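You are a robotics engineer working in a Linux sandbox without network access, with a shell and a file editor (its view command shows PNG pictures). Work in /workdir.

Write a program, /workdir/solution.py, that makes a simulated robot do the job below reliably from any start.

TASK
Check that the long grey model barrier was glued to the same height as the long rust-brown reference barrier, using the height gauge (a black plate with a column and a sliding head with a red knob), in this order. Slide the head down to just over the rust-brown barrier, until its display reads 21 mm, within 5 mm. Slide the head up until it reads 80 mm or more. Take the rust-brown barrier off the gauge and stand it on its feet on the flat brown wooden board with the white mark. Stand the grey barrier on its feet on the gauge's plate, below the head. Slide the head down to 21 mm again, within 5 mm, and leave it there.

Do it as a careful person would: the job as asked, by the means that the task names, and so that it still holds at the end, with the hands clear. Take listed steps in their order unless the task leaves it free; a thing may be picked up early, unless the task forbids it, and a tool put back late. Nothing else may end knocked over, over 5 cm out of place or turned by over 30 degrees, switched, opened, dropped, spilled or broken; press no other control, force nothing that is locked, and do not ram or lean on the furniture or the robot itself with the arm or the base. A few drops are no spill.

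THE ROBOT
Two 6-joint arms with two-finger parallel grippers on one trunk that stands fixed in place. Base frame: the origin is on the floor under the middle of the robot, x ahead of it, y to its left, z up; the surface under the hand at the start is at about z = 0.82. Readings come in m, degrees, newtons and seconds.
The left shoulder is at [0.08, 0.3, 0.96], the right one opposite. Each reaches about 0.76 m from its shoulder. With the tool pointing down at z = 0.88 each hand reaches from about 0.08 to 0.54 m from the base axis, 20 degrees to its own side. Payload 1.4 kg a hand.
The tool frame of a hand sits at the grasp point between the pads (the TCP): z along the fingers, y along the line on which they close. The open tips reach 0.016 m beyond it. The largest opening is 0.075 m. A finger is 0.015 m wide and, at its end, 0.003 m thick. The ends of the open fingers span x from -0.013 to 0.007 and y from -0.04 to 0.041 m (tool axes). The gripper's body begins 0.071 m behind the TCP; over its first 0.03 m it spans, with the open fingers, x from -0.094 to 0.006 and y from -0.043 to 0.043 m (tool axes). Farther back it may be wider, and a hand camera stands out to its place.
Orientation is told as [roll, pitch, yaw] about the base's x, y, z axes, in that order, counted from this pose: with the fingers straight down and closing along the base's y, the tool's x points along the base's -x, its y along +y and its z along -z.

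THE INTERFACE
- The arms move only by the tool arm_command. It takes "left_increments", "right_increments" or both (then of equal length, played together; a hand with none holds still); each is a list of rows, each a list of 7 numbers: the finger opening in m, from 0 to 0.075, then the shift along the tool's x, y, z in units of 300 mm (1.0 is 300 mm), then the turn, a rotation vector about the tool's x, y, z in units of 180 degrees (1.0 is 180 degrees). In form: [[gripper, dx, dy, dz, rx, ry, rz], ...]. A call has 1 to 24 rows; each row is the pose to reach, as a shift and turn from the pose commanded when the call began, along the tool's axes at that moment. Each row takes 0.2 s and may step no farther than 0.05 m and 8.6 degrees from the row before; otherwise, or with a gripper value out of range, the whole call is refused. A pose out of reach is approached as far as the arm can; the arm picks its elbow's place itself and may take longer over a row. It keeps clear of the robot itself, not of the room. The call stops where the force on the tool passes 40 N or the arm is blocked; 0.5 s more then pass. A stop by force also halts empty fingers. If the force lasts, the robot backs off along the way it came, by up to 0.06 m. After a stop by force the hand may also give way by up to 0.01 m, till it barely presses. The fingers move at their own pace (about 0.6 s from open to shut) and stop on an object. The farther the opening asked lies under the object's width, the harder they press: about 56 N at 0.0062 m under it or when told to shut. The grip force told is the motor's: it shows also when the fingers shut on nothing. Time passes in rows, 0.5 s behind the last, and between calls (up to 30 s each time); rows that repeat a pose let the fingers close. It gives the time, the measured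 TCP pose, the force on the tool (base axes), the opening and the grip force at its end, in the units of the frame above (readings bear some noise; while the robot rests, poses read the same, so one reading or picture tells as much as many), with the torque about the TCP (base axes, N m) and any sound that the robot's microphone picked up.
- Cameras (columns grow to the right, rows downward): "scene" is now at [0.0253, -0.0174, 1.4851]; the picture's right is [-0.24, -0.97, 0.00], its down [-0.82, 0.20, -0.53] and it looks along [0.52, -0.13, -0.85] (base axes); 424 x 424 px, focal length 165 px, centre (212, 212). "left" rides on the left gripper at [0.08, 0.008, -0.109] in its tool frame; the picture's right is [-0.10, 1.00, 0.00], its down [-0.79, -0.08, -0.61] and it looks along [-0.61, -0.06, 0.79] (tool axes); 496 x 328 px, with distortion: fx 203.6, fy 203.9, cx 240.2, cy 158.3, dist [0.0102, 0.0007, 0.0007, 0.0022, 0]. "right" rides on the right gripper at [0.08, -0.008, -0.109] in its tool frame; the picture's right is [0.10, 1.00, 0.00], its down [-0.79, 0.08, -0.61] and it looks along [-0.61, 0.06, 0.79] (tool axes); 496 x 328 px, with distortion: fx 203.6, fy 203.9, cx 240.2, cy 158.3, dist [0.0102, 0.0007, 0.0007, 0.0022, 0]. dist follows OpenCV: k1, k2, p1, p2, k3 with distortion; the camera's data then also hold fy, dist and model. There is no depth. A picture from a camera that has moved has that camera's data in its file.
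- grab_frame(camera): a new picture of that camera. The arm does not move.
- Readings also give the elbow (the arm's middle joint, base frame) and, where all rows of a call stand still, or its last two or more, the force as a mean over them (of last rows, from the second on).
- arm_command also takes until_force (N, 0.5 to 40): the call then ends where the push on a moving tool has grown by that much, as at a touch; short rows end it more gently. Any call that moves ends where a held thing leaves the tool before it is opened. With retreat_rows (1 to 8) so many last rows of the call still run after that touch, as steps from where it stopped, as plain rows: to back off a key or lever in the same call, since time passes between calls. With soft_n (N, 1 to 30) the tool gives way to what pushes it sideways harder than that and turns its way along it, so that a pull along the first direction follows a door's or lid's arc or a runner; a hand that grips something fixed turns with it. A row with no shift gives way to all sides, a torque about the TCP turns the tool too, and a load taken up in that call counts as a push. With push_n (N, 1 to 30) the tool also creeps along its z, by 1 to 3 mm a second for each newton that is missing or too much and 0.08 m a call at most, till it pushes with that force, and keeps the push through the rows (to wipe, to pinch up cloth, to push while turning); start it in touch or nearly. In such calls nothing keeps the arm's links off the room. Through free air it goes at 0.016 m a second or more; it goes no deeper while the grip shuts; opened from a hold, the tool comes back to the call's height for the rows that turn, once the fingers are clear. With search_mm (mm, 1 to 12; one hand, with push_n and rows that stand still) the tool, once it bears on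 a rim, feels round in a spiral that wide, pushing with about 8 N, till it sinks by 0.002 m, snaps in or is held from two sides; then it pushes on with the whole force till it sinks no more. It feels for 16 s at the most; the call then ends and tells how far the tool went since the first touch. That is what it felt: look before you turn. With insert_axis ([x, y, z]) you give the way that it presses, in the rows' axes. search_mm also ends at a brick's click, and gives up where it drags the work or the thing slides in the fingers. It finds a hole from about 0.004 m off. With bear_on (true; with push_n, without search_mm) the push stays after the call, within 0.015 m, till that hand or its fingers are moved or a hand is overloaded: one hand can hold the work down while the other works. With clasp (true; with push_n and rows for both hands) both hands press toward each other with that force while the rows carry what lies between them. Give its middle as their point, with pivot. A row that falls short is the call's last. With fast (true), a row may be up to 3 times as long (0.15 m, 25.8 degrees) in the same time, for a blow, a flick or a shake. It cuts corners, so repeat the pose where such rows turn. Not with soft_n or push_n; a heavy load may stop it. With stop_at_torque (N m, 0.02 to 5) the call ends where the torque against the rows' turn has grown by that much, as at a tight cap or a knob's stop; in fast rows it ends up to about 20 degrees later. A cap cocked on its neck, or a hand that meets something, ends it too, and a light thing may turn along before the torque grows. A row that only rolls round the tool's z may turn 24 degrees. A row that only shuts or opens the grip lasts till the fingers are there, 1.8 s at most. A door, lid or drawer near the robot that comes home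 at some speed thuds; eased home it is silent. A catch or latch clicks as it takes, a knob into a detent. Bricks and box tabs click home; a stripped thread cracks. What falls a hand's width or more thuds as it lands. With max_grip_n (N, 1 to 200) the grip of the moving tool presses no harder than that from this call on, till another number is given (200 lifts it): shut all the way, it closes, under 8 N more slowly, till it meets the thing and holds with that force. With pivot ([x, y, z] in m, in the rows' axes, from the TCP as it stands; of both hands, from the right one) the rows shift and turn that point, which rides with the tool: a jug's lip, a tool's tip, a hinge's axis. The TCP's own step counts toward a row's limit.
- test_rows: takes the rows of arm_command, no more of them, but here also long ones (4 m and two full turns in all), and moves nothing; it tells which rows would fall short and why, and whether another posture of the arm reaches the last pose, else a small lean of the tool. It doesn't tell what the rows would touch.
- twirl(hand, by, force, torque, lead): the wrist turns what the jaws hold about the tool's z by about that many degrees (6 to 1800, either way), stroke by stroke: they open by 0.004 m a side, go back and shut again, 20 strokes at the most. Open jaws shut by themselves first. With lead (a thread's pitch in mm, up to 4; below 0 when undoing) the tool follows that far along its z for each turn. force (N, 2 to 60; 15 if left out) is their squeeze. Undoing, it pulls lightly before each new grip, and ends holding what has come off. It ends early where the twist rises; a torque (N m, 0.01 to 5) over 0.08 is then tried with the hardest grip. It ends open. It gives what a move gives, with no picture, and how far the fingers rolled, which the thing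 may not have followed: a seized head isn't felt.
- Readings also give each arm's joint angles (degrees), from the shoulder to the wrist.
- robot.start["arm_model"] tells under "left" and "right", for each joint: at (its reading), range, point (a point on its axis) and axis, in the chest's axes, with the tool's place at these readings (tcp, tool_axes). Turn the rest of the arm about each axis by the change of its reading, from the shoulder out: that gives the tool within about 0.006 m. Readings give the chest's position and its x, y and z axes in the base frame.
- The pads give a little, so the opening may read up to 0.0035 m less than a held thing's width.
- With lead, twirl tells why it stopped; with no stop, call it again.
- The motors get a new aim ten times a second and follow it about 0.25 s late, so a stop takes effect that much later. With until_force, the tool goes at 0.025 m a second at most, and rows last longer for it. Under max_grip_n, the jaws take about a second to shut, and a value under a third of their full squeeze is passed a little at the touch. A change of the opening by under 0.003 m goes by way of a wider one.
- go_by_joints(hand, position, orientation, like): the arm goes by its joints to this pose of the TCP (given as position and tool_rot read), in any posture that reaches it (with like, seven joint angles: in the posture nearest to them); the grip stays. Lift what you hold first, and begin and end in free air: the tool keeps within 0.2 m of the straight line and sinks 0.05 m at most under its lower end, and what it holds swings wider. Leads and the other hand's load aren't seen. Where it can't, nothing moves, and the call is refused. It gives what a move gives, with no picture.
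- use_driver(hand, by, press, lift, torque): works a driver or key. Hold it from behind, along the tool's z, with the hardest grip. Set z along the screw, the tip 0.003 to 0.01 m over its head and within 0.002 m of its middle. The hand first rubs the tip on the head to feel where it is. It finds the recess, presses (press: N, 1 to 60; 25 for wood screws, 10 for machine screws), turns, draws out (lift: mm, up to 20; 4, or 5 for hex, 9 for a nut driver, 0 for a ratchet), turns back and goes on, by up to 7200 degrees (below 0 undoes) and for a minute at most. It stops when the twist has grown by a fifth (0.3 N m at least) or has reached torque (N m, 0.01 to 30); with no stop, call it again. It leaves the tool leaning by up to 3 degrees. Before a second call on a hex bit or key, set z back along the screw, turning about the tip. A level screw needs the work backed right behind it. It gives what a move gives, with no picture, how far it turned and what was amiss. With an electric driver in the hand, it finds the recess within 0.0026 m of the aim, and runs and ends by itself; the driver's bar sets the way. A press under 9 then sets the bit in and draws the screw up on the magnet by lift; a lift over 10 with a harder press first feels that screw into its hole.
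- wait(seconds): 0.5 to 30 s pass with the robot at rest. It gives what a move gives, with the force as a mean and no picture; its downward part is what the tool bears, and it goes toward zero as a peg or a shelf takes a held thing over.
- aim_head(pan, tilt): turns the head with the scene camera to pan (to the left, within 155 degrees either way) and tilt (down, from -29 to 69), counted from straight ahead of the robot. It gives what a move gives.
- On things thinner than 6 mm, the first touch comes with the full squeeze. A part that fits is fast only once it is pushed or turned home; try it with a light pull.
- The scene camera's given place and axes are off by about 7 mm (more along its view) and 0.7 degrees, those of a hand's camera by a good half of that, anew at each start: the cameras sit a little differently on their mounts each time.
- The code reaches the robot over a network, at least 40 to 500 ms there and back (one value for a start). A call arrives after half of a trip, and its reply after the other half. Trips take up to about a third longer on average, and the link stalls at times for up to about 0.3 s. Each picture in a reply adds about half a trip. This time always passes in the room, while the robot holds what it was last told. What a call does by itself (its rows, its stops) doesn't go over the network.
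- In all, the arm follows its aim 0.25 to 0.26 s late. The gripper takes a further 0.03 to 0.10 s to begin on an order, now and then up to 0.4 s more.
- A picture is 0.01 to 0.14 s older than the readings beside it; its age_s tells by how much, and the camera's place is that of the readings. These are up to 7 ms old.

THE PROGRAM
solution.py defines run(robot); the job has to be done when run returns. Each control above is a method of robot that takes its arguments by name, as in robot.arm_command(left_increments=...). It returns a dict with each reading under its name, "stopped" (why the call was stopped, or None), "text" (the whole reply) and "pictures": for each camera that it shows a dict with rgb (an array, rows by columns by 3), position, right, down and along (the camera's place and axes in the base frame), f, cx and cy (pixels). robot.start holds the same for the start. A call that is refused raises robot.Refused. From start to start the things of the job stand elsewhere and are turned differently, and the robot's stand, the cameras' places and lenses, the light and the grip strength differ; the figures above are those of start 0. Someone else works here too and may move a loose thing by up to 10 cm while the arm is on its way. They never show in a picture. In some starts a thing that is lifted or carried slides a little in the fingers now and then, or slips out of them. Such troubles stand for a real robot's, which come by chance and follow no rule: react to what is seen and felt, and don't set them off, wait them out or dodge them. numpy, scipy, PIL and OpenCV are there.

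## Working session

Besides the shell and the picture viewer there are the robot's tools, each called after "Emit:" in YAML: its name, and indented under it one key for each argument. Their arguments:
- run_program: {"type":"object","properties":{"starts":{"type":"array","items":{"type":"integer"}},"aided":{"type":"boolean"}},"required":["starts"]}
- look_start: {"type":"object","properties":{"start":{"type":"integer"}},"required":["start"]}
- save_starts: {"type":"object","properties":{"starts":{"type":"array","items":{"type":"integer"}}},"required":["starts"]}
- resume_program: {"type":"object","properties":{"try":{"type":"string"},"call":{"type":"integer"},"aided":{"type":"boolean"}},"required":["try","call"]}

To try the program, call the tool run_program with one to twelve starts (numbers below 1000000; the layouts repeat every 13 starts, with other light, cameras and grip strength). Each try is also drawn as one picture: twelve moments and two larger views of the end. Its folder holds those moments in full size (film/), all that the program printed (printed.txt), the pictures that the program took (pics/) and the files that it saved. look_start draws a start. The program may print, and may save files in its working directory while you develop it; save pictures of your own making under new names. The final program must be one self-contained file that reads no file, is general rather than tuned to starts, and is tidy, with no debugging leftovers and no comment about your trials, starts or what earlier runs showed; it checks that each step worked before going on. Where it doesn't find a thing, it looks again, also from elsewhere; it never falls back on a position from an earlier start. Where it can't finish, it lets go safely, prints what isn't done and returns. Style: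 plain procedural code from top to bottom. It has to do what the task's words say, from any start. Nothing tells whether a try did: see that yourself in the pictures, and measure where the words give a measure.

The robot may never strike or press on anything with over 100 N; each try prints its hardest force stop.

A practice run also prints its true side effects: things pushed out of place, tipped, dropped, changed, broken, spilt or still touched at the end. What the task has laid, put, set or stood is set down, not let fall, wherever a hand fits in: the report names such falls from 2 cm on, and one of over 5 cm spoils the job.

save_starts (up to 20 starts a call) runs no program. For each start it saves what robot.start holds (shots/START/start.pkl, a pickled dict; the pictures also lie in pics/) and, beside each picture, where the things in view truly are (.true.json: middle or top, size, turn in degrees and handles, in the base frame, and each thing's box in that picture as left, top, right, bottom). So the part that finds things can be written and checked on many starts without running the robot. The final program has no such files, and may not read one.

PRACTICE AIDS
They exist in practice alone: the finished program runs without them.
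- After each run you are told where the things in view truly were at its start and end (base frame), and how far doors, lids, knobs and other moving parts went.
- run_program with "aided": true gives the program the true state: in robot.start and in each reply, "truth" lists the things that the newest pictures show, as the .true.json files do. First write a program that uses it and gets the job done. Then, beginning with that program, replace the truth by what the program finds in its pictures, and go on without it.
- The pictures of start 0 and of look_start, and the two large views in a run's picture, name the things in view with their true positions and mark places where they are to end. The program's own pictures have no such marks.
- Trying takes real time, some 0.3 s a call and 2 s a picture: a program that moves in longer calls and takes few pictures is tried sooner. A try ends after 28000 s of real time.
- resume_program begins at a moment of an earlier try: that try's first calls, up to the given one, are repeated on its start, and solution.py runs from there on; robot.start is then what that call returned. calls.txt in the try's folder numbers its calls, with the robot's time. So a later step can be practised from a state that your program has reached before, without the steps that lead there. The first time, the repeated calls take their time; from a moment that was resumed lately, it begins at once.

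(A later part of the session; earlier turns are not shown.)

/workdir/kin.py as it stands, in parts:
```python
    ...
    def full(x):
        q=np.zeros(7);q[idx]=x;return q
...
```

View /workdir/v/a.png

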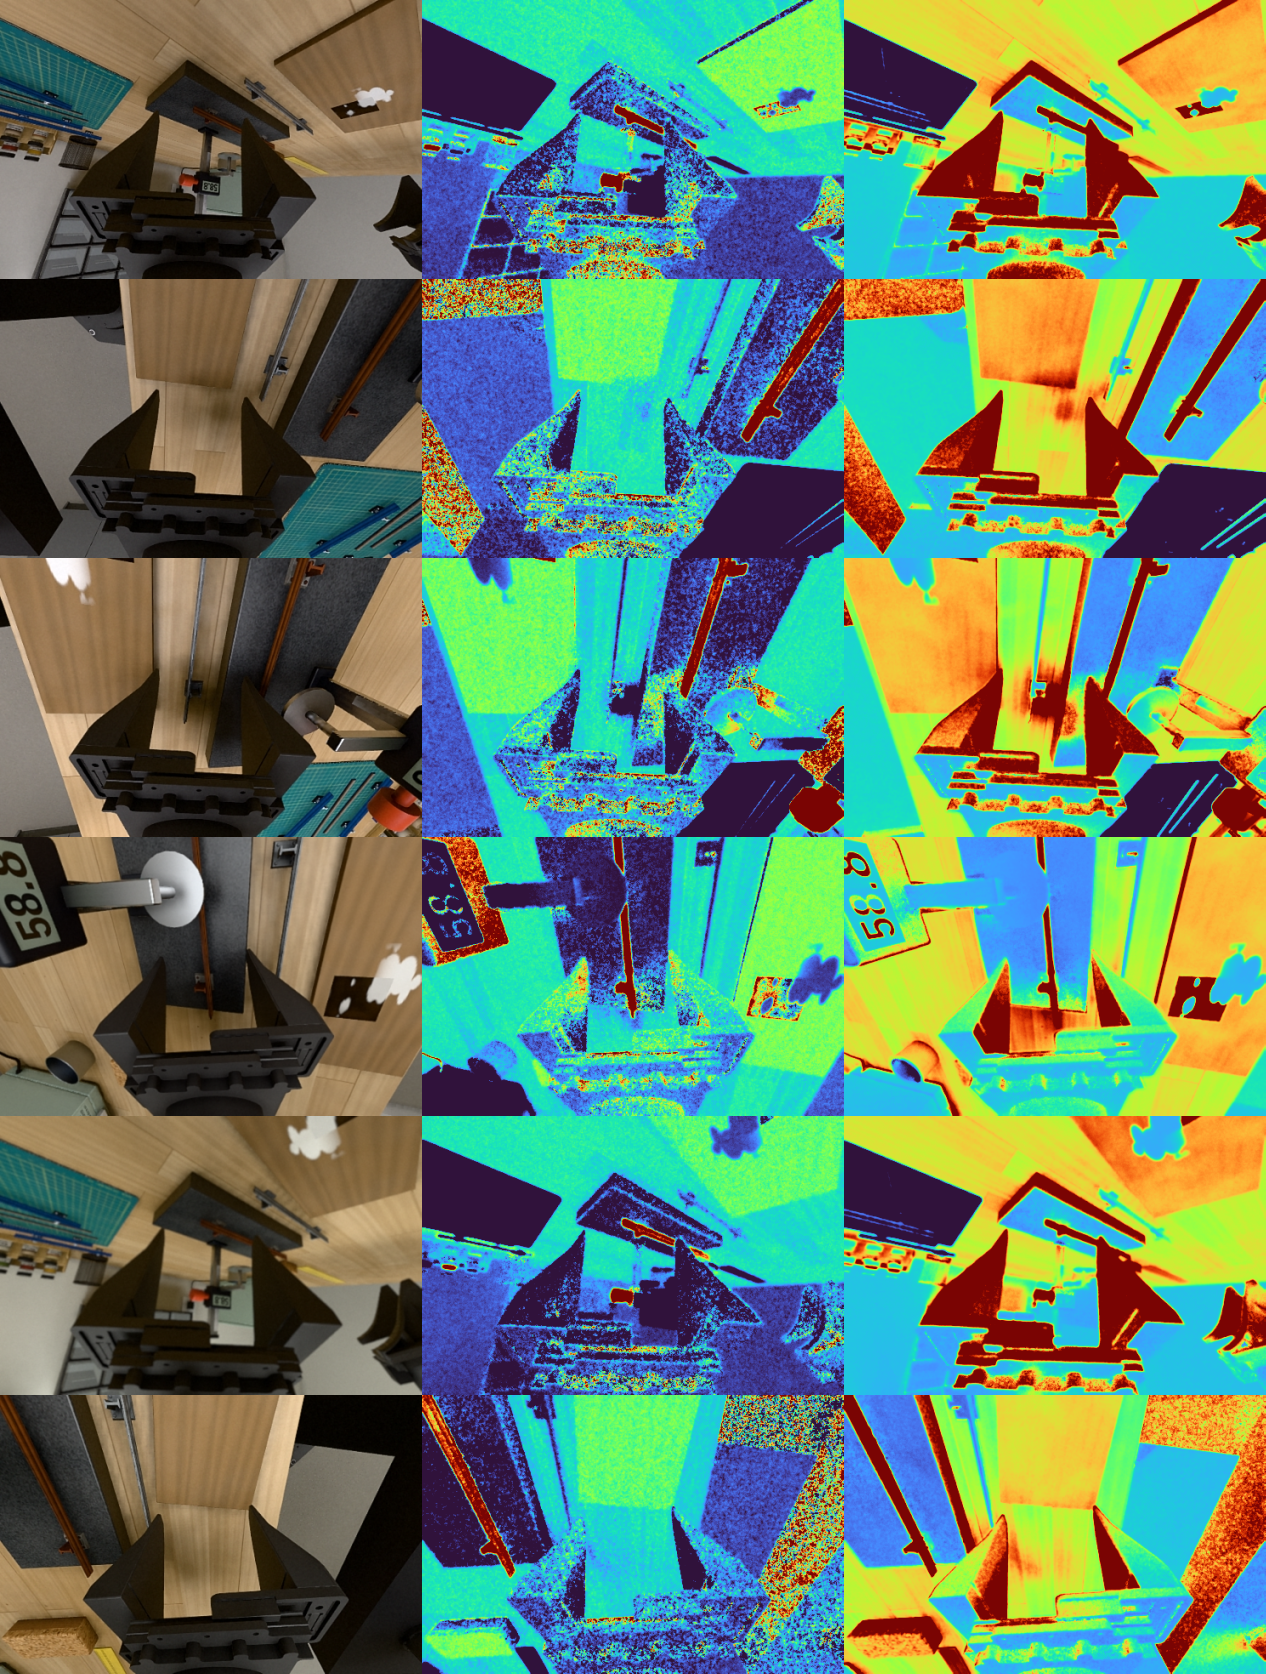

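```bash
cd /workdir; mkdir -p src; cat > src/a_head.py <<'E'
"""Check a grey model barrier against a rust-brown one on a height gauge.

The gauge's plate is the landmark: every hand picture is fitted to its outline, which tells where
the hand truly is. Poses are 4 x 4 matrices, lengths metres, angles radians.
"""
import itertools

import cv2
import numpy as np
from scipy.spatial.transform import Rotation

DEG = np.pi / 180
BENCH_Z = 0.82
LOW_READING, HIGH_READING = 0.021, 0.086

# Shapes are lists of boxes (lowest corner, highest corner). Each thing's origin is the middle of
# its underside, with y along its long side and x from its front to its back.
PLATE_TOP, BOARD_TOP, BARRIER_TOP = 0.025, 0.009, 0.0187
PLATE = [((-0.06, -0.125, 0), (0.06, 0.125, PLATE_TOP))]
COLUMN = [((0.036, -0.01, 0.025), (0.048, 0.01, 0.191)), ((0.03, -0.017, 0.025), (0.054, 0.017, 0.031))]
CASE = [((0.019, -0.024, 0.028), (0.052, 0.024, 0.062))]
PROBE = [((-0.023, -0.005, 0.026), (0.02, 0.005, 0.034)), ((-0.021, -0.003, 0), (-0.015, 0.003, 0.026)),
         ((-0.036, -0.012, 0), (0, 0.012, 0.003)), ((-0.03, -0.018, 0), (-0.006, 0.018, 0.003))]
KNOB = [((0.022, -0.054, 0.036), (0.038, -0.036, 0.052))]
DISPLAY = [((0.02, -0.018, 0.039), (0.02, 0.018, 0.058))]
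BOARD = [((-0.05, -0.125, 0), (0.05, 0.125, BOARD_TOP))]
RAIL = [((-0.009, -0.105, 0.0085), (-0.006, 0.105, BARRIER_TOP))]
POSTS = [((-0.006, y - 0.003, 0.003), (0.006, y + 0.003, BARRIER_TOP)) for y in (-0.07, 0.07)]
FEET = [((-0.01, y - 0.01, 0), (0.01, y + 0.01, 0.003)) for y in (-0.07, 0.07)]
RAIL_X, RAIL_Z, PROBE_X = -0.0075, 0.0136, -0.018

# The hand, in tool axes. FINGER is a finger's outline as x, z and thickness.
FINGER = np.array([(0.006, 0.016, 0.003), (-0.008, 0.016, 0.003), (-0.05, -0.035, 0.016),
                   (-0.08, -0.052, 0.016), (-0.094, -0.071, 0.012), (0.006, -0.071, 0.024),
                   (0.006, -0.048, 0.024)])
PALM = [((-0.094, -0.045, -0.101), (0.006, 0.045, -0.066))]
PINCH = np.array([-0.003, 0, 0.008])
TOOL_DOWN = np.diag([-1.0, 1, -1, 1])
WIDE, KNOB_GAP, RAIL_GAP = 0.075, 0.045, 0.018

# What the joint readings leave out: joint offsets, joint play, the arm's stand and the camera's mount.
OFFSET, PLAY, STAND, MOUNT = slice(0, 6), slice(6, 12), slice(12, 15), slice(15, 21)
PLAY_SPREAD = np.array([0.2, 0.2, 0.1, 0.25, 0.15, 0.15]) * DEG
ERROR_SPREAD = np.r_[np.array([2, 1, 1, 3.5, 3, 3]) * DEG, PLAY_SPREAD, [0.018] * 3, [0.004] * 3, [0.3 * DEG] * 3]
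FRICTION_LAG = np.array([0.15, 0.9, 0.5, 0.35, 0.35, 0.2]) * DEG


class Trouble(Exception):
    """A step did not work as planned."""


# ---------------------------------------------------------------- geometry

def shift(x, y, z):
    pose = np.eye(4)
    pose[:3, 3] = x, y, z
    return pose


def turn(x, y, z):
    pose = np.eye(4)
    pose[:3, :3] = cv2.Rodrigues(np.array([x, y, z], float))[0]
    return pose


def nudge(pose, step):
    """The pose shifted, and turned about its own origin, along the base's axes."""
    moved = turn(*step[3:]) @ pose
    moved[:3, 3] = pose[:3, 3] + step[:3]
    return moved


def between(start, end):
    """The step that nudges one pose into another."""
    angles = Rotation.from_matrix(end[:3, :3] @ start[:3, :3].T).as_rotvec()
    return np.concatenate([end[:3, 3] - start[:3, 3], angles])


def outward(pose, points):
    return np.asarray(points) @ pose[:3, :3].T + pose[:3, 3]


def inward(pose, points):
    return (np.asarray(points) - pose[:3, 3]) @ pose[:3, :3]


def heading(pose):
    return np.arctan2(-pose[0, 1], pose[1, 1])


def facing_robot(pose):
    """The same flat thing, turned end for end if need be so that its x points away from the robot."""
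    return pose if pose[0, 0] > 0 else pose @ turn(0, 0, np.pi)


def corners(pose, shape):
    return outward(pose, [list(itertools.product(*zip(*box))) for box in shape])


def distance(pose, shape, points):
    """How far each point is outside a shape; below zero inside it."""
    boxes, local = np.array(shape), inward(pose, points)[..., None, :]
    out = np.maximum(boxes[:, 0] - local, local - boxes[:, 1])
    return (np.linalg.norm(out.clip(0), axis=-1) + out.max(-1).clip(None, 0)).min(-1)


def head_pose(job, reading=None):
    return job["gauge"] @ shift(0, 0, PLATE_TOP + (job["reading"] if reading is None else reading))


def ramp(values, low, high):
    return np.clip((values - low) / (high - low), 0, 1).astype(np.float32)


E
cat > src/b_arm.py <<'E'
# ---------------------------------------------------------------- arms

def new_arm(start, name):
    model = start["arm_model"][name]
    joints = [i for i, axis in enumerate(model["axis"]) if any(axis)]
    chest, tool = shift(*start["chest position"]), shift(*model["tcp"])
    tool[:3, :3] = Rotation.from_matrix(np.transpose(model["tool_axes"])).as_matrix()
    limits = np.array(model["range"])[joints] * DEG + [3 * DEG, -3 * DEG]
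    limits[2, 0] = 38 * DEG  # a nearly straight elbow gives false force stops
    arm = {"name": name, "side": 1 if name == "left" else -1, "joints": joints, "limits": limits,
           "pivots": outward(chest, np.array(model["point"])[joints]), "axes": np.array(model["axis"])[joints],
           "zero": np.array(model["at"])[joints] * DEG, "tool": chest @ tool,
           "error": np.zeros(len(ERROR_SPREAD)), "doubt": np.diag(ERROR_SPREAD ** 2), "calibrated": False,
           "lag": np.array([-FRICTION_LAG, FRICTION_LAG]), "gap": WIDE, "way_out": []}
    take_readings(arm, start)
    arm["mount"] = np.linalg.inv(arm["read"]) @ camera_pose(start["pictures"][name])
    arm["order"], arm["aim"], arm["seen_at"] = arm["read"], arm["angles"], arm["angles"]
    return arm


def take_readings(arm, reply):
    name = arm["name"]
    arm["angles"] = np.array(reply[name + "_joint angles"])[arm["joints"]] * DEG
    arm["width"] = reply[name + "_grip_width"]
    angles = Rotation.from_euler("xyz", reply[name + "_tool_rot"], degrees=True).as_rotvec()
    arm["read"] = shift(*reply[name + "_position"]) @ turn(*angles) @ TOOL_DOWN


def chain(arm, angles):
    """The tool's pose by the arm's model, and the step that each joint gives it."""
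    spin, place, pivots, axes = np.eye(3), np.zeros(3), [], []
    for pivot, axis, angle in zip(arm["pivots"], arm["axes"], angles - arm["zero"]):
        pivots.append(spin @ pivot + place)
        axes.append(spin @ axis)
        spin = spin @ cv2.Rodrigues(axis * angle)[0]
        place = pivots[-1] - spin @ pivot
    moved = shift(*place)
    moved[:3, :3] = spin
    tool = moved @ arm["tool"]
    return tool, np.hstack([np.cross(axes, tool[:3, 3] - pivots), axes]).T


def true_chain(arm, angles):
    tool, steps = chain(arm, angles + arm["error"][OFFSET] + arm["error"][PLAY])
    tool[:3, 3] += arm["error"][STAND]
    return tool, steps


def pinch_pose(arm, angles=None):
    """Where the fingertips' pinch point truly is. All aims are given for this point."""
    return true_chain(arm, arm["angles"] if angles is None else angles)[0] @ shift(*PINCH)


def solve(arm, aim, angles):
    """Joint angles for an aim. Out of reach, the hand tilts, but least about the line it closes on."""
    low, high = arm["limits"].T
    weight = np.eye(6)
    weight[3:, 3:] = np.diag([0.006, 0.06, 0.006]) @ aim[:3, :3].T
    for _ in range(40):
        tool, steps = true_chain(arm, angles)
        steps[:3] += np.cross(steps[3:].T, tool[:3, :3] @ PINCH).T
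        steps, miss = weight @ steps, weight @ between(tool @ shift(*PINCH), aim)
        free = np.ones(6, bool)
        while True:
            change = np.linalg.lstsq(steps * free, miss, rcond=1e-6)[0] * free
            blocked = (angles <= low) & (change < 0) | (angles >= high) & (change > 0)
            if not blocked.any():
                break
            free[np.argmax(abs(change) * blocked)] = False
        angles = np.clip(angles + change / max(1, abs(change).max() / 0.3), low, high)
        if abs(change).max() < 3e-4:
            break
    return angles


def send(job, arm, orders):
    """Play joint orders as rows. Raises Trouble if the robot stops on the way."""
    poses = [arm["order"]]
    for angles in orders:
        last = poses[-1]
        step = between(last, chain(arm, angles)[0])
        parts = int(max(np.linalg.norm(step[:3]) / 0.048, np.linalg.norm(step[3:]) / (8.3 * DEG))) + 1
        poses += [nudge(last, step * (i + 1) / parts) for i in range(parts)]
    poses = poses[1:] or poses
    for first in range(0, len(poses), 24):
        batch = poses[first:first + 24]
        steps = [between(np.eye(4), np.linalg.inv(arm["order"]) @ pose) for pose in batch]
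        rows = [np.r_[arm["gap"], step[:3] / 0.3, step[3:] / np.pi].tolist() for step in steps]
        reply = job["robot"].arm_command(**{arm["name"] + "_increments": rows})
        take_readings(arm, reply)
        arm["order"] = batch[-1]
        if reply["stopped"]:
            arm["order"], arm["aim"] = arm["read"], arm["angles"]
            raise Trouble(f"the {arm['name']} arm stopped: {reply['stopped']}")


def move(job, arm, aim, pace=0.025, free=True):
    """Go straight to an aim and ease in, with each joint ordered ahead by what its friction holds back.

    A move through free air also measures that lag anew.
    """
    start = pinch_pose(arm, arm["aim"])
    step = between(start, pinch_pose(arm, solve(arm, aim, arm["aim"])))
    count = int(1.5 * max(np.linalg.norm(step[:3]) / pace, np.linalg.norm(step[3:]) / (7.5 * DEG))) + 3
    reached, way, run, orders = arm["angles"], np.zeros(6), np.zeros(6), []
    for share in np.sin(np.linspace(0, np.pi / 2, count + 1)[1:]) ** 2:
        arm["aim"] = solve(arm, nudge(start, step * share), arm["aim"])
        change = arm["aim"] - reached
        change[abs(change) < 0.07 * DEG] = 0
        run = np.where(change * way < 0, 0, run) + change
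        reached, way = reached + change, np.sign(run)
        orders.append(reached + (arm["lag"][0] * (1 - way) + arm["lag"][1] * (1 + way)) / 2)
    send(job, arm, orders)
    if free:
        short = np.clip(reached - arm["angles"], -0.6 * DEG, 0.6 * DEG)
        arm["lag"] += 0.7 * short * [way <= 0, way >= 0]


def settle(job, arm, aim, within=0.001):
    """Move to an aim and correct until the readings put the fingertips there."""
    for _ in range(5):
        move(job, arm, aim, pace=0.008)
        if np.linalg.norm(between(pinch_pose(arm), aim)[:3]) < within:
            break


def relax(job, arm):
    """Order the pose that the arm is in, so that it presses on nothing."""
    arm["aim"] = arm["angles"]
    send(job, arm, [arm["aim"] + arm["lag"].mean(0)])


def set_gap(job, arm, gap):
    arm["gap"] = gap
    send(job, arm, [])


E
cat > src/c_pic.py <<'E'
# ---------------------------------------------------------------- pictures

def camera_pose(picture):
    pose = shift(*picture["position"])
    axes = np.transpose([picture["right"], picture["down"], picture["along"]])
    pose[:3, :3] = Rotation.from_matrix(axes).as_matrix()
    return pose


def to_pixels(view, local):
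    """Where points given in the camera's axes lie in its picture."""
    depth = np.maximum(local[..., 2], 0.004)
    x, y = local[..., 0] / depth, local[..., 1] / depth
    k1, k2, p1, p2, k3 = view.get("dist", [0] * 5)
    a, b = x.clip(-1.5, 1.5), y.clip(-1.5, 1.5)
    r2 = a * a + b * b
    bulge = 1 + r2 * (k1 + r2 * (k2 + r2 * k3))
    x = x * bulge + 2 * p1 * a * b + p2 * (r2 + 2 * a * a)
    y = y * bulge + 2 * p2 * a * b + p1 * (r2 + 2 * b * b)
    return np.stack([view["cx"] + view["f"] * x, view["cy"] + view.get("fy", view["f"]) * y], -1) - 0.5


def project(view, points, pose=None):
    return to_pixels(view, inward(view["pose"] if pose is None else pose, points))


def sample(image, pixels):
    """The image's values at these pixels; zero outside it."""
    grid = pixels.reshape(-1, pixels.shape[-2], 2).astype(np.float32)
    return cv2.remap(image, grid, None, cv2.INTER_LINEAR).reshape(pixels.shape[:-1] + image.shape[2:])


def blur(image, sigma):
    return cv2.GaussianBlur(image, (0, 0), sigma)


def paint(size, solids, grow=0):
    """A mask of convex solids, each given by its corners' pixels."""
    mask = np.zeros(size, np.uint8)
    for pixels in solids:
        cv2.fillConvexPoly(mask, cv2.convexHull(np.int32(pixels * 16)), 1, shift=4)
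    return cv2.dilate(mask, np.ones((2 * grow + 1,) * 2)).astype(np.float32)


def covered(view, pose, shape, grow=0):
    solids = [box for box in inward(view["pose"], corners(pose, shape)) if box[:, 2].max() > 0]
    return paint(view["light"].shape, [to_pixels(view, box) for box in solids], grow)


def take_view(job, camera):
    """A picture, with its colours told relative to the bench's wood so that the light drops out."""
    view = dict(job["robot"].grab_frame(camera=camera)["pictures"][camera])
    view["pose"] = camera_pose(view)
    red, green, blue = cv2.split(np.log(blur(view["rgb"].astype(np.float32), 0.6) + 6))
    warm = (red - green > 0.08) & (red - green < 0.45) & (green - blue > 0.17) & (green > np.median(green))
    if warm.mean() < 0.01:
        raise Trouble(f"the {camera} camera does not see the bench")
    bench = warm & (green >= np.median(green[warm]))
    hue = red - green - 0.3 * (green - blue)
    for key, value in ("light", green), ("red", red - green), ("warmth", red - blue), ("hue", hue):
        view[key] = value - np.median(value[bench])
    view["wood"] = ramp(view["warmth"], -0.33, -0.2) * ramp(view["light"], -1.1, -0.8) * ramp(view["red"], 0.4, 0.25)
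    view["clear"] = np.ones_like(green)
    return view


def hand_mask(arm, view):
    """The part of a hand's picture that its own gripper hides."""
    half = arm["width"] / 2
    fingers = [[(x, side * (half + out), z) for x, z, thick in FINGER for out in (0, thick)] for side in (1, -1)]
    mount = nudge(arm["mount"], arm["error"][MOUNT])
    solids = [project(view, solid, mount) for solid in fingers + list(corners(np.eye(4), PALM))]
    return paint(view["light"].shape, solids, 4 if arm["calibrated"] else 8)


def gauge_mask(job, view):
    """The part of a picture that the gauge's column and head hide."""
    column = covered(view, job["gauge"], COLUMN, 3)
    return np.maximum(column, covered(view, head_pose(job), CASE + PROBE + KNOB, 4))


# ---------------------------------------------------------------- where the hands truly are

def hand_camera(arm):
    """The hand camera's true pose, and the step that each of the arm's errors gives it."""
    tool, steps = true_chain(arm, arm["angles"])
    pose = tool @ nudge(arm["mount"], arm["error"][MOUNT])
    steps[:3] += np.cross(steps[3:].T, pose[:3, 3] - tool[:3, 3]).T
    return pose, np.hstack([steps, steps, np.eye(6, 3), np.kron(np.eye(2), tool[:3, :3])])


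def pixel_slopes(view, points, pose):
    """How the points' pixels move with a step of the camera."""
    here = project(view, points, pose)
    return np.stack([project(view, points, nudge(pose, step)) - here for step in np.eye(6) * 1e-5], -1) / 1e-5


def plate_outline(job, view):
    """Points on the plate's outline as the camera sees it, their pixels and the outward normals there."""
    low, high = np.array(PLATE[0]) + [(0.0003, 0.0003, 0), (-0.0003, -0.0003, -0.0008)]  # less its bevel
    eye = inward(job["gauge"], view["pose"][:3, 3])
    points, along = [], []
    for a, b, c in (0, 1, 2), (1, 2, 0), (2, 0, 1):
        for face_b, face_c in itertools.product((low, high), repeat=2):
            sees_b = eye[b] > high[b] if face_b is high else eye[b] < low[b]
            sees_c = eye[c] > high[c] if face_c is high else eye[c] < low[c]
            if sees_b != sees_c:
                for t in np.arange(low[a] + 0.004, high[a] - 0.003, 0.003):
                    points.append(np.roll([t, face_b[b], face_c[c]], a))
                    along.append(job["gauge"][:3, a] * 0.001)
    points = outward(job["gauge"], points)
    pixels = project(view, points)
    normals = (project(view, points + along) - pixels)[:, ::-1] * [1, -1]
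    normals /= np.linalg.norm(normals, axis=1, keepdims=True) + 1e-9
    middle = outward(job["gauge"], (low + high) / 2)
    inwards = project(view, points + 0.01 * (middle - points)) - pixels
    return points, pixels, -normals * np.sign((inwards * normals).sum(1, keepdims=True))


def rough_turn(job, view):
    """The turn of the camera that best lays the plate's outline on the edges of the wood."""
    points, _, normals = plate_outline(job, view)
    wood = blur(view["wood"], 2.5)
    slope = np.dstack([cv2.Sobel(wood, -1, 1, 0), cv2.Sobel(wood, -1, 0, 1)]) * view["clear"][..., None]
    turns = np.array(list(itertools.product(range(-13, 14), range(-13, 14), range(-10, 11, 2)))) * DEG
    local = inward(view["pose"], points[::2]) @ Rotation.from_rotvec(turns).as_matrix()
    scores = (sample(slope, to_pixels(view, local)) * normals[::2]).sum(-1).clip(0).sum(1)
    return np.r_[0, 0, 0, view["pose"][:3, :3] @ turns[scores.argmax()]]


def find_edges(view, pixels, normals, reach):
    """The step from dark plate to wood near each pixel, and whether there is one."""
    offsets = np.arange(-reach - 1, reach + 1.01, 0.25)
    profile = sample(view["rgb"][..., 0].astype(np.float32), pixels[:, None] + normals[:, None] * offsets[:, None])
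    rise = profile[:, 8:] - profile[:, :-8]
    near_peak = abs(np.arange(rise.shape[1]) - rise.argmax(1)[:, None]) <= 4
    weight = (rise - 0.75 * rise.max(1, keepdims=True)).clip(1e-6) * near_peak
    edges = pixels + normals * (weight @ offsets[4:-4] / weight.sum(1))[:, None]
    outside, inside = sample(view["wood"], edges + 3 * normals), sample(view["wood"], edges - 3 * normals)
    return edges, (rise.max(1) > 12) & (outside > 0.6) & (inside < 0.4)


def locate_hand(job, arm, view, rough):
    """Update the arm's errors so that the plate's outline fits the picture. Tells whether it does."""
    before, weight_before = arm["error"], np.linalg.inv(arm["doubt"])
    view["pose"], steps = hand_camera(arm)
    if rough:
        gain = arm["doubt"] @ steps.T @ np.linalg.inv(steps @ arm["doubt"] @ steps.T)
        arm["error"] = before + gain @ rough_turn(job, view)
        view["pose"], steps = hand_camera(arm)
    clear = view["clear"] * (1 - gauge_mask(job, view))
    for reach in (12, 9, 6, 4, 3, 2) if rough else (7, 4, 3, 2):
        points, pixels, normals = plate_outline(job, view)
        edges, found = find_edges(view, pixels, normals, reach)
        in_sight = sample(clear, edges + 4 * normals) * sample(clear, edges - 4 * normals) > 0.99
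        for _ in range(3):
            miss = ((edges - project(view, points)) * normals).sum(1)
            slopes = np.einsum("ni,nij->nj", normals, pixel_slopes(view, points, view["pose"])) @ steps
            trusted = slopes.T * (found & in_sight) / (1 + (2.5 * miss / reach) ** 2) ** 2 / 0.7 ** 2
            doubt = np.linalg.inv(trusted @ slopes + weight_before)
            arm["error"] = arm["error"] + doubt @ (trusted @ miss + weight_before @ (before - arm["error"]))
            view["pose"], steps = hand_camera(arm)
    fitting = np.sum(found & in_sight & (abs(miss) < 1))
    view["fit"] = fitting, in_sight.sum()
    if fitting < max(25, 0.5 * in_sight.sum()):
        arm["error"] = before
        view["pose"] = hand_camera(arm)[0]
        return False
    arm["doubt"] = doubt
    return True


def look(job, arm):
    """A picture from a hand, which also corrects where that hand is thought to be."""
    view = take_view(job, arm["name"])
    view["clear"] = 1 - hand_mask(arm, view)
    kept = np.ones(len(ERROR_SPREAD))
    kept[PLAY] = 0.97 * np.exp(-abs(arm["angles"] - arm["seen_at"]).max() / (5 * DEG))
    arm["doubt"] = arm["doubt"] * np.outer(kept, kept) + np.diag((1 - kept ** 2) * ERROR_SPREAD ** 2)
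    arm["error"], arm["seen_at"] = arm["error"] * kept, arm["angles"]
    view["located"] = arm["calibrated"] and locate_hand(job, arm, view, False)
    if not arm["calibrated"]:
        view["located"] = locate_hand(job, arm, view, True)
    return view


def find_fingertips(arm, views):
    """Update the camera's mount from where the open fingertips show against bright backgrounds."""
    light = np.exp(np.max([view["light"] for view in views], axis=0))
    dark = ramp(light, 0.65, 0.45)
    half = arm["width"] / 2
    tips = np.array([(0.006, side * (half + 0.0012), 0.016) for side in (1, -1)])
    mount = nudge(arm["mount"], arm["error"][MOUNT])
    expected, seen = project(views[0], tips, mount), []
    for left, top in np.int32(project(views[0], tips, arm["mount"])) - 22:
        patch = dark[top:top + 45, left:left + 45]
        labels = cv2.connectedComponents(np.uint8(patch > 0.5))[1]
        rows, columns = np.nonzero(labels == 1 + np.bincount(labels[-1], minlength=2)[1:].argmax())
        if len(rows) < 30 or rows.min() < 3 or np.ptp(columns[rows < rows.min() + 3]) > 10:
            return False
        end, column = rows.min(), columns[rows < rows.min() + 3].mean()
        row = end + 1.5 - patch[end - 2:end + 2, round(column) - 1:round(column) + 2].max(1).sum()
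        seen.append((left + column, top + row))
    slopes = np.zeros((4, len(ERROR_SPREAD)))
    slopes[:, MOUNT] = pixel_slopes(views[0], tips, mount).reshape(4, 6)
    gain = arm["doubt"] @ slopes.T @ np.linalg.inv(slopes @ arm["doubt"] @ slopes.T + 0.3 ** 2 * np.eye(4))
    arm["error"] = arm["error"] + gain @ (seen - expected).ravel()
    arm["doubt"] = arm["doubt"] - gain @ slopes @ arm["doubt"]
    return True


E
cat > src/d_find.py <<'E'
# ---------------------------------------------------------------- finding things

def plan_grid(height, cell):
    """Points of a level map of the work area."""
    x, y = np.meshgrid(np.arange(0.15, 0.9, cell), np.arange(-0.42, 0.42, cell), indexing="ij")
    return np.stack([x, y, np.full_like(x, height)], -1)


def plan_map(views, key, grid):
    """What the views show under this key on a level map, and where any of them sees the map."""
    total, weight = 0, 0
    for view in views:
        local = inward(view["pose"], grid)
        pixels = to_pixels(view, local)
        share = sample(view["clear"], pixels) * (local[..., 2] > 0) / (local ** 2).sum(-1)
        total, weight = total + share * sample(view[key], pixels), weight + share
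    return np.float32(total / (weight + 1e-6)), np.float32(weight > 0.1)


def find_rectangle(views, key, height, size, rim, cell, headings):
    """The level rectangle that stands out most from its rim: its contrast and its pose."""
    grid = plan_grid(height, cell)
    values, seen = plan_map(views, key, grid)
    reach = int((np.hypot(*size) / 2 + 1.5 * rim) / cell) + 1
    x, y = np.mgrid[-reach:reach + 1, -reach:reach + 1] * cell
    best = -np.inf, None
    for angle in headings:
        across, along = x * np.cos(angle) + y * np.sin(angle), y * np.cos(angle) - x * np.sin(angle)
        beyond = np.maximum(abs(across) - size[0] / 2, abs(along) - size[1] / 2)
        inner = ramp(beyond, cell / 2, -cell / 2)
        outer = ramp(beyond - rim, cell / 2, -cell / 2) - inner
        inner, outer = inner / inner.sum(), outer / outer.sum()
        inside = cv2.filter2D(values, -1, inner) / (0.7 * cv2.filter2D(seen, -1, inner) + 0.3)
        around = cv2.filter2D(values, -1, outer) / (0.9 * cv2.filter2D(seen, -1, outer) + 0.1)
        contrast = inside - around
        at = np.unravel_index(contrast.argmax(), contrast.shape)
        if contrast[at] > best[0]:
            best = contrast[at], shift(*grid[at]) @ turn(0, 0, angle)
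    return best


def fit_shape(views, key, shape, pose, region):
    """Slide and turn a shape on its support until its silhouette best matches the views.

    The match is a correlation, taken where the views show the region (a box's corners).
    """
    crops = []
    for view in views:
        mask = paint(view["light"].shape, [project(view, region)]) * view["clear"]
        if mask.sum() > 150:
            left, top, width, height = cv2.boundingRect(np.uint8(mask))
            window = np.s_[top:top + height, left:left + width]
            crops.append((view, (left, top), mask[window] > 0, view[key][window][mask[window] > 0]))

    def match(trial):
        solids, sums = corners(trial, shape), np.full(3, 1e-6) * [0, 1, 1]
        for view, origin, mask, values in crops:
            fine = paint(np.multiply(mask.shape, 3), (project(view, solids) - origin) * 3 + 1)
            drawn = blur(cv2.resize(fine, mask.shape[::-1], interpolation=cv2.INTER_AREA), 0.9)[mask]
            drawn, values = drawn - drawn.mean(), values - values.mean()
            sums += np.array([drawn @ values, drawn @ drawn, values @ values]) / np.sqrt(len(values))
        return sums[0] / np.sqrt(sums[1] * sums[2])

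    along = pose[:3, 1]
    moves = np.array([np.r_[along[1], -along[0], 0, 0, 0, 0], np.r_[3 * along, 0, 0, 0], [0, 0, 0, 0, 0, 12]])
    moves = np.vstack([moves, moves[0] + moves[2], moves[0] - moves[2]])
    score = match(pose)
    for size in 0.004, 0.002, 0.001, 0.0005:
        for _ in range(12):
            last = score
            for step in np.vstack([moves, -moves]) * size:
                trial = match(nudge(pose, step))
                if trial > score:
                    score, pose = trial, nudge(pose, step)
            if score == last:
                break
    return score, pose


def find_gauge(job):
    """Find the dark plate and its red knob with the head camera, turning the head if need be."""
    for pan, tilt in (0, 50), (-20, 55), (20, 55), (0, 35):
        job["robot"].aim_head(pan=pan, tilt=tilt)
        view = take_view(job, "scene")
        view["plate"] = (1 - view["wood"]) * ramp(view["light"], -0.3, -0.55) * ramp(view["red"], -0.55, -0.4)
        contrast, top = find_rectangle([view], "plate", BENCH_Z + 0.015, (0.135, 0.25), 0.02, 0.005,
                                       np.arange(-60, 61, 4) * DEG)
        pose = top @ shift(0, 0, -0.015)
        region = corners(pose, [((-0.07, -0.15, 0), (0.085, 0.15, PLATE_TOP))])[0]
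        job["gauge"] = fit_shape([view], "plate", PLATE + COLUMN, pose, region)[1]
        job["reading"] = knob_height(job, view, 2.5)
        if contrast > 0.5 and job["reading"] is not None:
            return view
    raise Trouble("the height gauge was not found")


def knob_height(job, view, spread=1.0):
    """The head's reading as told by the height of its red knob; None if the knob does not show."""
    red = blur(ramp(view["red"], 0.25, 0.5) * ramp(view["light"] + view["red"], -0.9, -0.6) * view["clear"], spread)
    readings = np.arange(0, 0.1, 0.0005)
    ring = [(0.03 + 0.008 * np.cos(a), y, 0.044 + 0.008 * np.sin(a))
            for a in np.arange(8) * np.pi / 4 for y in (-0.052, -0.045, -0.038)]
    points = np.array([outward(head_pose(job, reading), ring) for reading in readings])
    scores = sample(red, project(view, points)).mean(1)
    if scores.max() < 0.4 / spread ** 2:
        return None
    return np.average(readings, weights=(scores - 0.7 * scores.max()).clip(0))


def find_board(job, views):
    """The board is a redder and darker wood than the bench, with a white mark in its middle."""
    for view in views:
        brown = ramp(blur(view["hue"], 1), 0.005, 0.03) * ramp(view["light"], -0.06, -0.18) * view["wood"]
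        white = ramp(view["warmth"], -0.25, -0.4) * ramp(view["light"], -0.15, 0.05)
        view["board"] = np.maximum(brown, white)
    contrast, top = find_rectangle(views, "board", BENCH_Z + BOARD_TOP, (0.1, 0.25), 0.015, 0.004,
                                   np.arange(-90, 90, 4) * DEG)
    pose = top @ shift(0, 0, -BOARD_TOP)
    region = corners(pose, [((-0.07, -0.15, 0), (0.07, 0.15, BOARD_TOP))])[0]
    score, pose = fit_shape(views, "board", BOARD, pose, region)
    if contrast < 0.3:
        raise Trouble("the board was not found")
    job["board"] = facing_robot(pose)
    return contrast, score


def mark_barrier(job, view, colour):
    """A copy of the view that tells how much each pixel looks like the barrier of this colour."""
    view = dict(view, clear=view["clear"] * (1 - gauge_mask(job, view)))
    if colour == "rust":
        view["barrier"] = ramp(view["hue"], 0.08, 0.25) * ramp(view["red"], 0.12, 0.35) \
            * ramp(view["light"] + view["red"], -2.0, -1.6)
        return view
    span = np.linalg.norm(view["pose"][:3, 3] - outward(job["gauge"], (-0.06, 0, 0)))
    kernel = np.ones((int(0.018 * view["f"] / span) * 2 + 1,) * 2)
    cool = -view["warmth"].clip(-0.6, 0.05)
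    plate = covered(view, job["gauge"], PLATE, 2)
    on_wood = ramp(cv2.morphologyEx(cool, cv2.MORPH_TOPHAT, kernel), 0.08, 0.35) * ramp(view["light"], 0.3, 0.15)
    middle = covered(view, job["gauge"], [((-0.055, -0.12, PLATE_TOP), (0.055, 0.12, PLATE_TOP))]) * view["clear"]
    level = blur(view["light"] * middle, len(kernel) / 3) / (blur(middle, len(kernel) / 3) + 1e-6)
    on_plate = ramp(view["light"] - level, 0.08, 0.4) * ramp(view["warmth"], -0.1, -0.25)
    view["barrier"] = np.where(plate > 0, on_plate, on_wood)
    view["clear"] = view["clear"] * np.maximum(1 - plate, middle)
    return view


def support_height(job, pose):
    """The height of what lies under a barrier's middle."""
    for name, shape, top in ("gauge", PLATE, PLATE_TOP), ("board", BOARD, BOARD_TOP):
        if distance(job[name], shape, (*pose[:2, 3], BENCH_Z + top / 2)) < 0:
            return BENCH_Z + top
    return BENCH_Z


def find_barrier(job, views, colour):
    """Find a barrier, be it on the plate, the board or the bench."""
    views = [mark_barrier(job, view, colour) for view in views]
    shape = RAIL + POSTS + (FEET if colour == "grey" else [])
    fits = []
    for height in BENCH_Z + np.array([0, BOARD_TOP, PLATE_TOP]):
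        contrast, rail = find_rectangle(views, "barrier", height + RAIL_Z, (0.008, 0.21), 0.008, 0.003,
                                        np.arange(-90, 90, 3) * DEG)
        region = corners(rail, [((-0.028, -0.135, -RAIL_Z), (0.028, 0.135, 0.008))])[0]
        for flip in 0, np.pi:
            pose = rail @ turn(0, 0, flip) @ shift(-RAIL_X, 0, -RAIL_Z)
            if contrast > 0.12 and abs(support_height(job, pose) - height) < 0.001:
                fits.append(fit_shape(views, "barrier", shape, pose, region) + (contrast,))
    score, pose, _ = max(fits, key=lambda fit: fit[0], default=(0, None, 0))
    if score < 0.45:
        raise Trouble(f"the {colour} barrier was not found")
    job[colour] = pose
    return [(round(f[0], 2), round(float(f[2]), 2)) for f in fits]


def read_display(job, view):
    reading = knob_height(job, dict(view, clear=np.ones_like(view["clear"])))
    if reading is None:
        raise Trouble("the display cannot be read")
    job["reading"] = reading
    return reading


E
cat > src/e_job.py <<'E'
# ---------------------------------------------------------------- choosing grips

def hand_balls(arm, gap):
    """The hand as balls (middle in the pinch point's axes, radius): fingers, palm, wrist and camera."""
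    edge = np.vstack([np.linspace(a, b, 9) for a, b in zip(FINGER, np.roll(FINGER, -1, axis=0))])
    balls = [(x, side * (gap / 2 + out), z, 0) for x, z, thick in edge for out in (0, thick) for side in (1, -1)]
    balls += [(x, y, -0.086, 0.015) for x in np.linspace(-0.081, -0.007, 5) for y in np.linspace(-0.03, 0.03, 5)]
    balls += [(-0.044, 0, z, 0.033) for z in (-0.12, -0.145, -0.17)]
    balls += [(x, 0, -0.12, 0.008) for x in np.linspace(0, 0.07, 6)]
    balls += [(*outward(arm["mount"], (0, 0, -0.012)), 0.018)]
    return np.array(balls) - np.r_[PINCH, 0]


def clearance(balls, hand, obstacles):
    points = outward(hand, balls[:, :3])
    return min((distance(pose, shape, points) - balls[:, 3]).min() for pose, shape in obstacles)


def side_grip(arm, lean, tilt):
    """The hand closing along x, camera on top, leaning to its own side and tilted towards the robot."""
    side = arm["side"]
    return turn(0, -tilt, 0) @ turn(-side * lean, 0, 0) @ turn(0, 0, side * np.pi / 2) @ TOOL_DOWN


def choose_knob_grip(job, arm):
    """The hand's pose on the knob, in the head's axes, that reaches the whole slide and sees the display."""
    balls, options = hand_balls(arm, KNOB_GAP), []
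    for lean, tilt in itertools.product((15, 25, 35), (30, 40, 50)):
        grip = shift(*np.mean(KNOB[0], axis=0)) @ side_grip(arm, lean * DEG, tilt * DEG) @ shift(-0.001, 0, 0.004)
        cost = 0.1 * (lean - tilt)
        for reading in LOW_READING, HIGH_READING:
            aim = head_pose(job, reading) @ grip
            miss = between(aim, pinch_pose(arm, solve(arm, aim, arm["zero"])))
            room = clearance(balls, aim, [(job["gauge"] @ shift(0, 0, BARRIER_TOP), PLATE)])
            cost += np.linalg.norm(miss[3:]) / DEG + 1000 * (np.linalg.norm(miss[:3]) + max(0, 0.018 - room))
        options.append((cost, grip))
    cost, grip = min(options, key=lambda option: option[0])
    if cost > 25:
        raise Trouble("the knob is out of reach")
    return grip


def rail_grip(arm, barrier, grip):
    """The hand's pose on a standing barrier's rail."""
    lean = grip["lean"]
    heel = (PINCH[0] - FINGER[1, 0]) * np.sin(lean) + (FINGER[1, 1] - PINCH[2]) * np.cos(lean)
    rail = facing_robot(barrier @ shift(RAIL_X, 0, grip["height"] + heel))
    return rail @ shift(0, grip["along"], 0) @ side_grip(arm, lean, 3 * DEG)


def choose_rail_grip(job, colour, goal, slack):
    """The hand and grip that best reach a barrier and its goal, where it may stand askew by the slack."""
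    barrier, options = job[colour], []
    gauge = [(job["gauge"], COLUMN), (head_pose(job), CASE + PROBE + KNOB)]
    for arm in job["arms"]:
        balls = hand_balls(arm, RAIL_GAP)
        for lean, along in itertools.product(np.array([12, 18, 24, 30]) * DEG, np.arange(-0.04, 0.041, 0.008)):
            grip = {"lean": lean, "along": along, "height": 0.005}
            pinch = rail_grip(arm, barrier, grip)[:3, 3]
            if barrier[2, 3] < BENCH_Z + 0.001 and distance(job["board"], BOARD, (*pinch[:2], BENCH_Z)) < 0.019:
                grip["height"] = BOARD_TOP + 0.001
            cost = 60 * abs(along) + 0.05 * lean / DEG + 300 * grip["height"]
            for place, askew in (barrier, 5 * DEG), (goal, slack):
                aim = rail_grip(arm, place, grip)
                hand = pinch_pose(arm, solve(arm, aim, arm["zero"]))
                miss = between(aim, hand)
                cost += (np.linalg.norm(miss[3:5]) / (7 * DEG)) ** 2 + 2 * (miss[5] / askew) ** 2
                cost += 1000 * np.linalg.norm(miss[:3])
                cost += 600 * max(0, 0.014 - clearance(balls, shift(0, 0, 0.012) @ hand, gauge))
                cost += 600 * max(0, 0.005 - clearance(balls, hand, [(place, POSTS)]))
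            options.append((cost, arm, grip))
    cost, arm, grip = min(options, key=lambda option: option[0])
    if cost > 40:
        raise Trouble(f"no grip reaches both the {colour} barrier and its place")
    grip["cost"] = cost
    return arm, grip


# ---------------------------------------------------------------- the steps

def lookout(job, arm, back, aside, height, pitch):
    """A pose on the arm's own side from which its camera faces the things in front of the gauge."""
    place = shift(*outward(job["gauge"], (-back, arm["side"] * aside, height)))
    bearing = heading(job["gauge"]) - arm["side"] * np.arctan2(aside, back - 0.04)
    return place @ turn(0, 0, bearing) @ turn(0, -pitch * DEG, 0) @ TOOL_DOWN


def go_in(job, arm, aims):
    """Go through these aims, and note them as the way back."""
    for aim in aims:
        move(job, arm, aim)
        arm["way_out"].append(aim)


def withdraw(job, arm):
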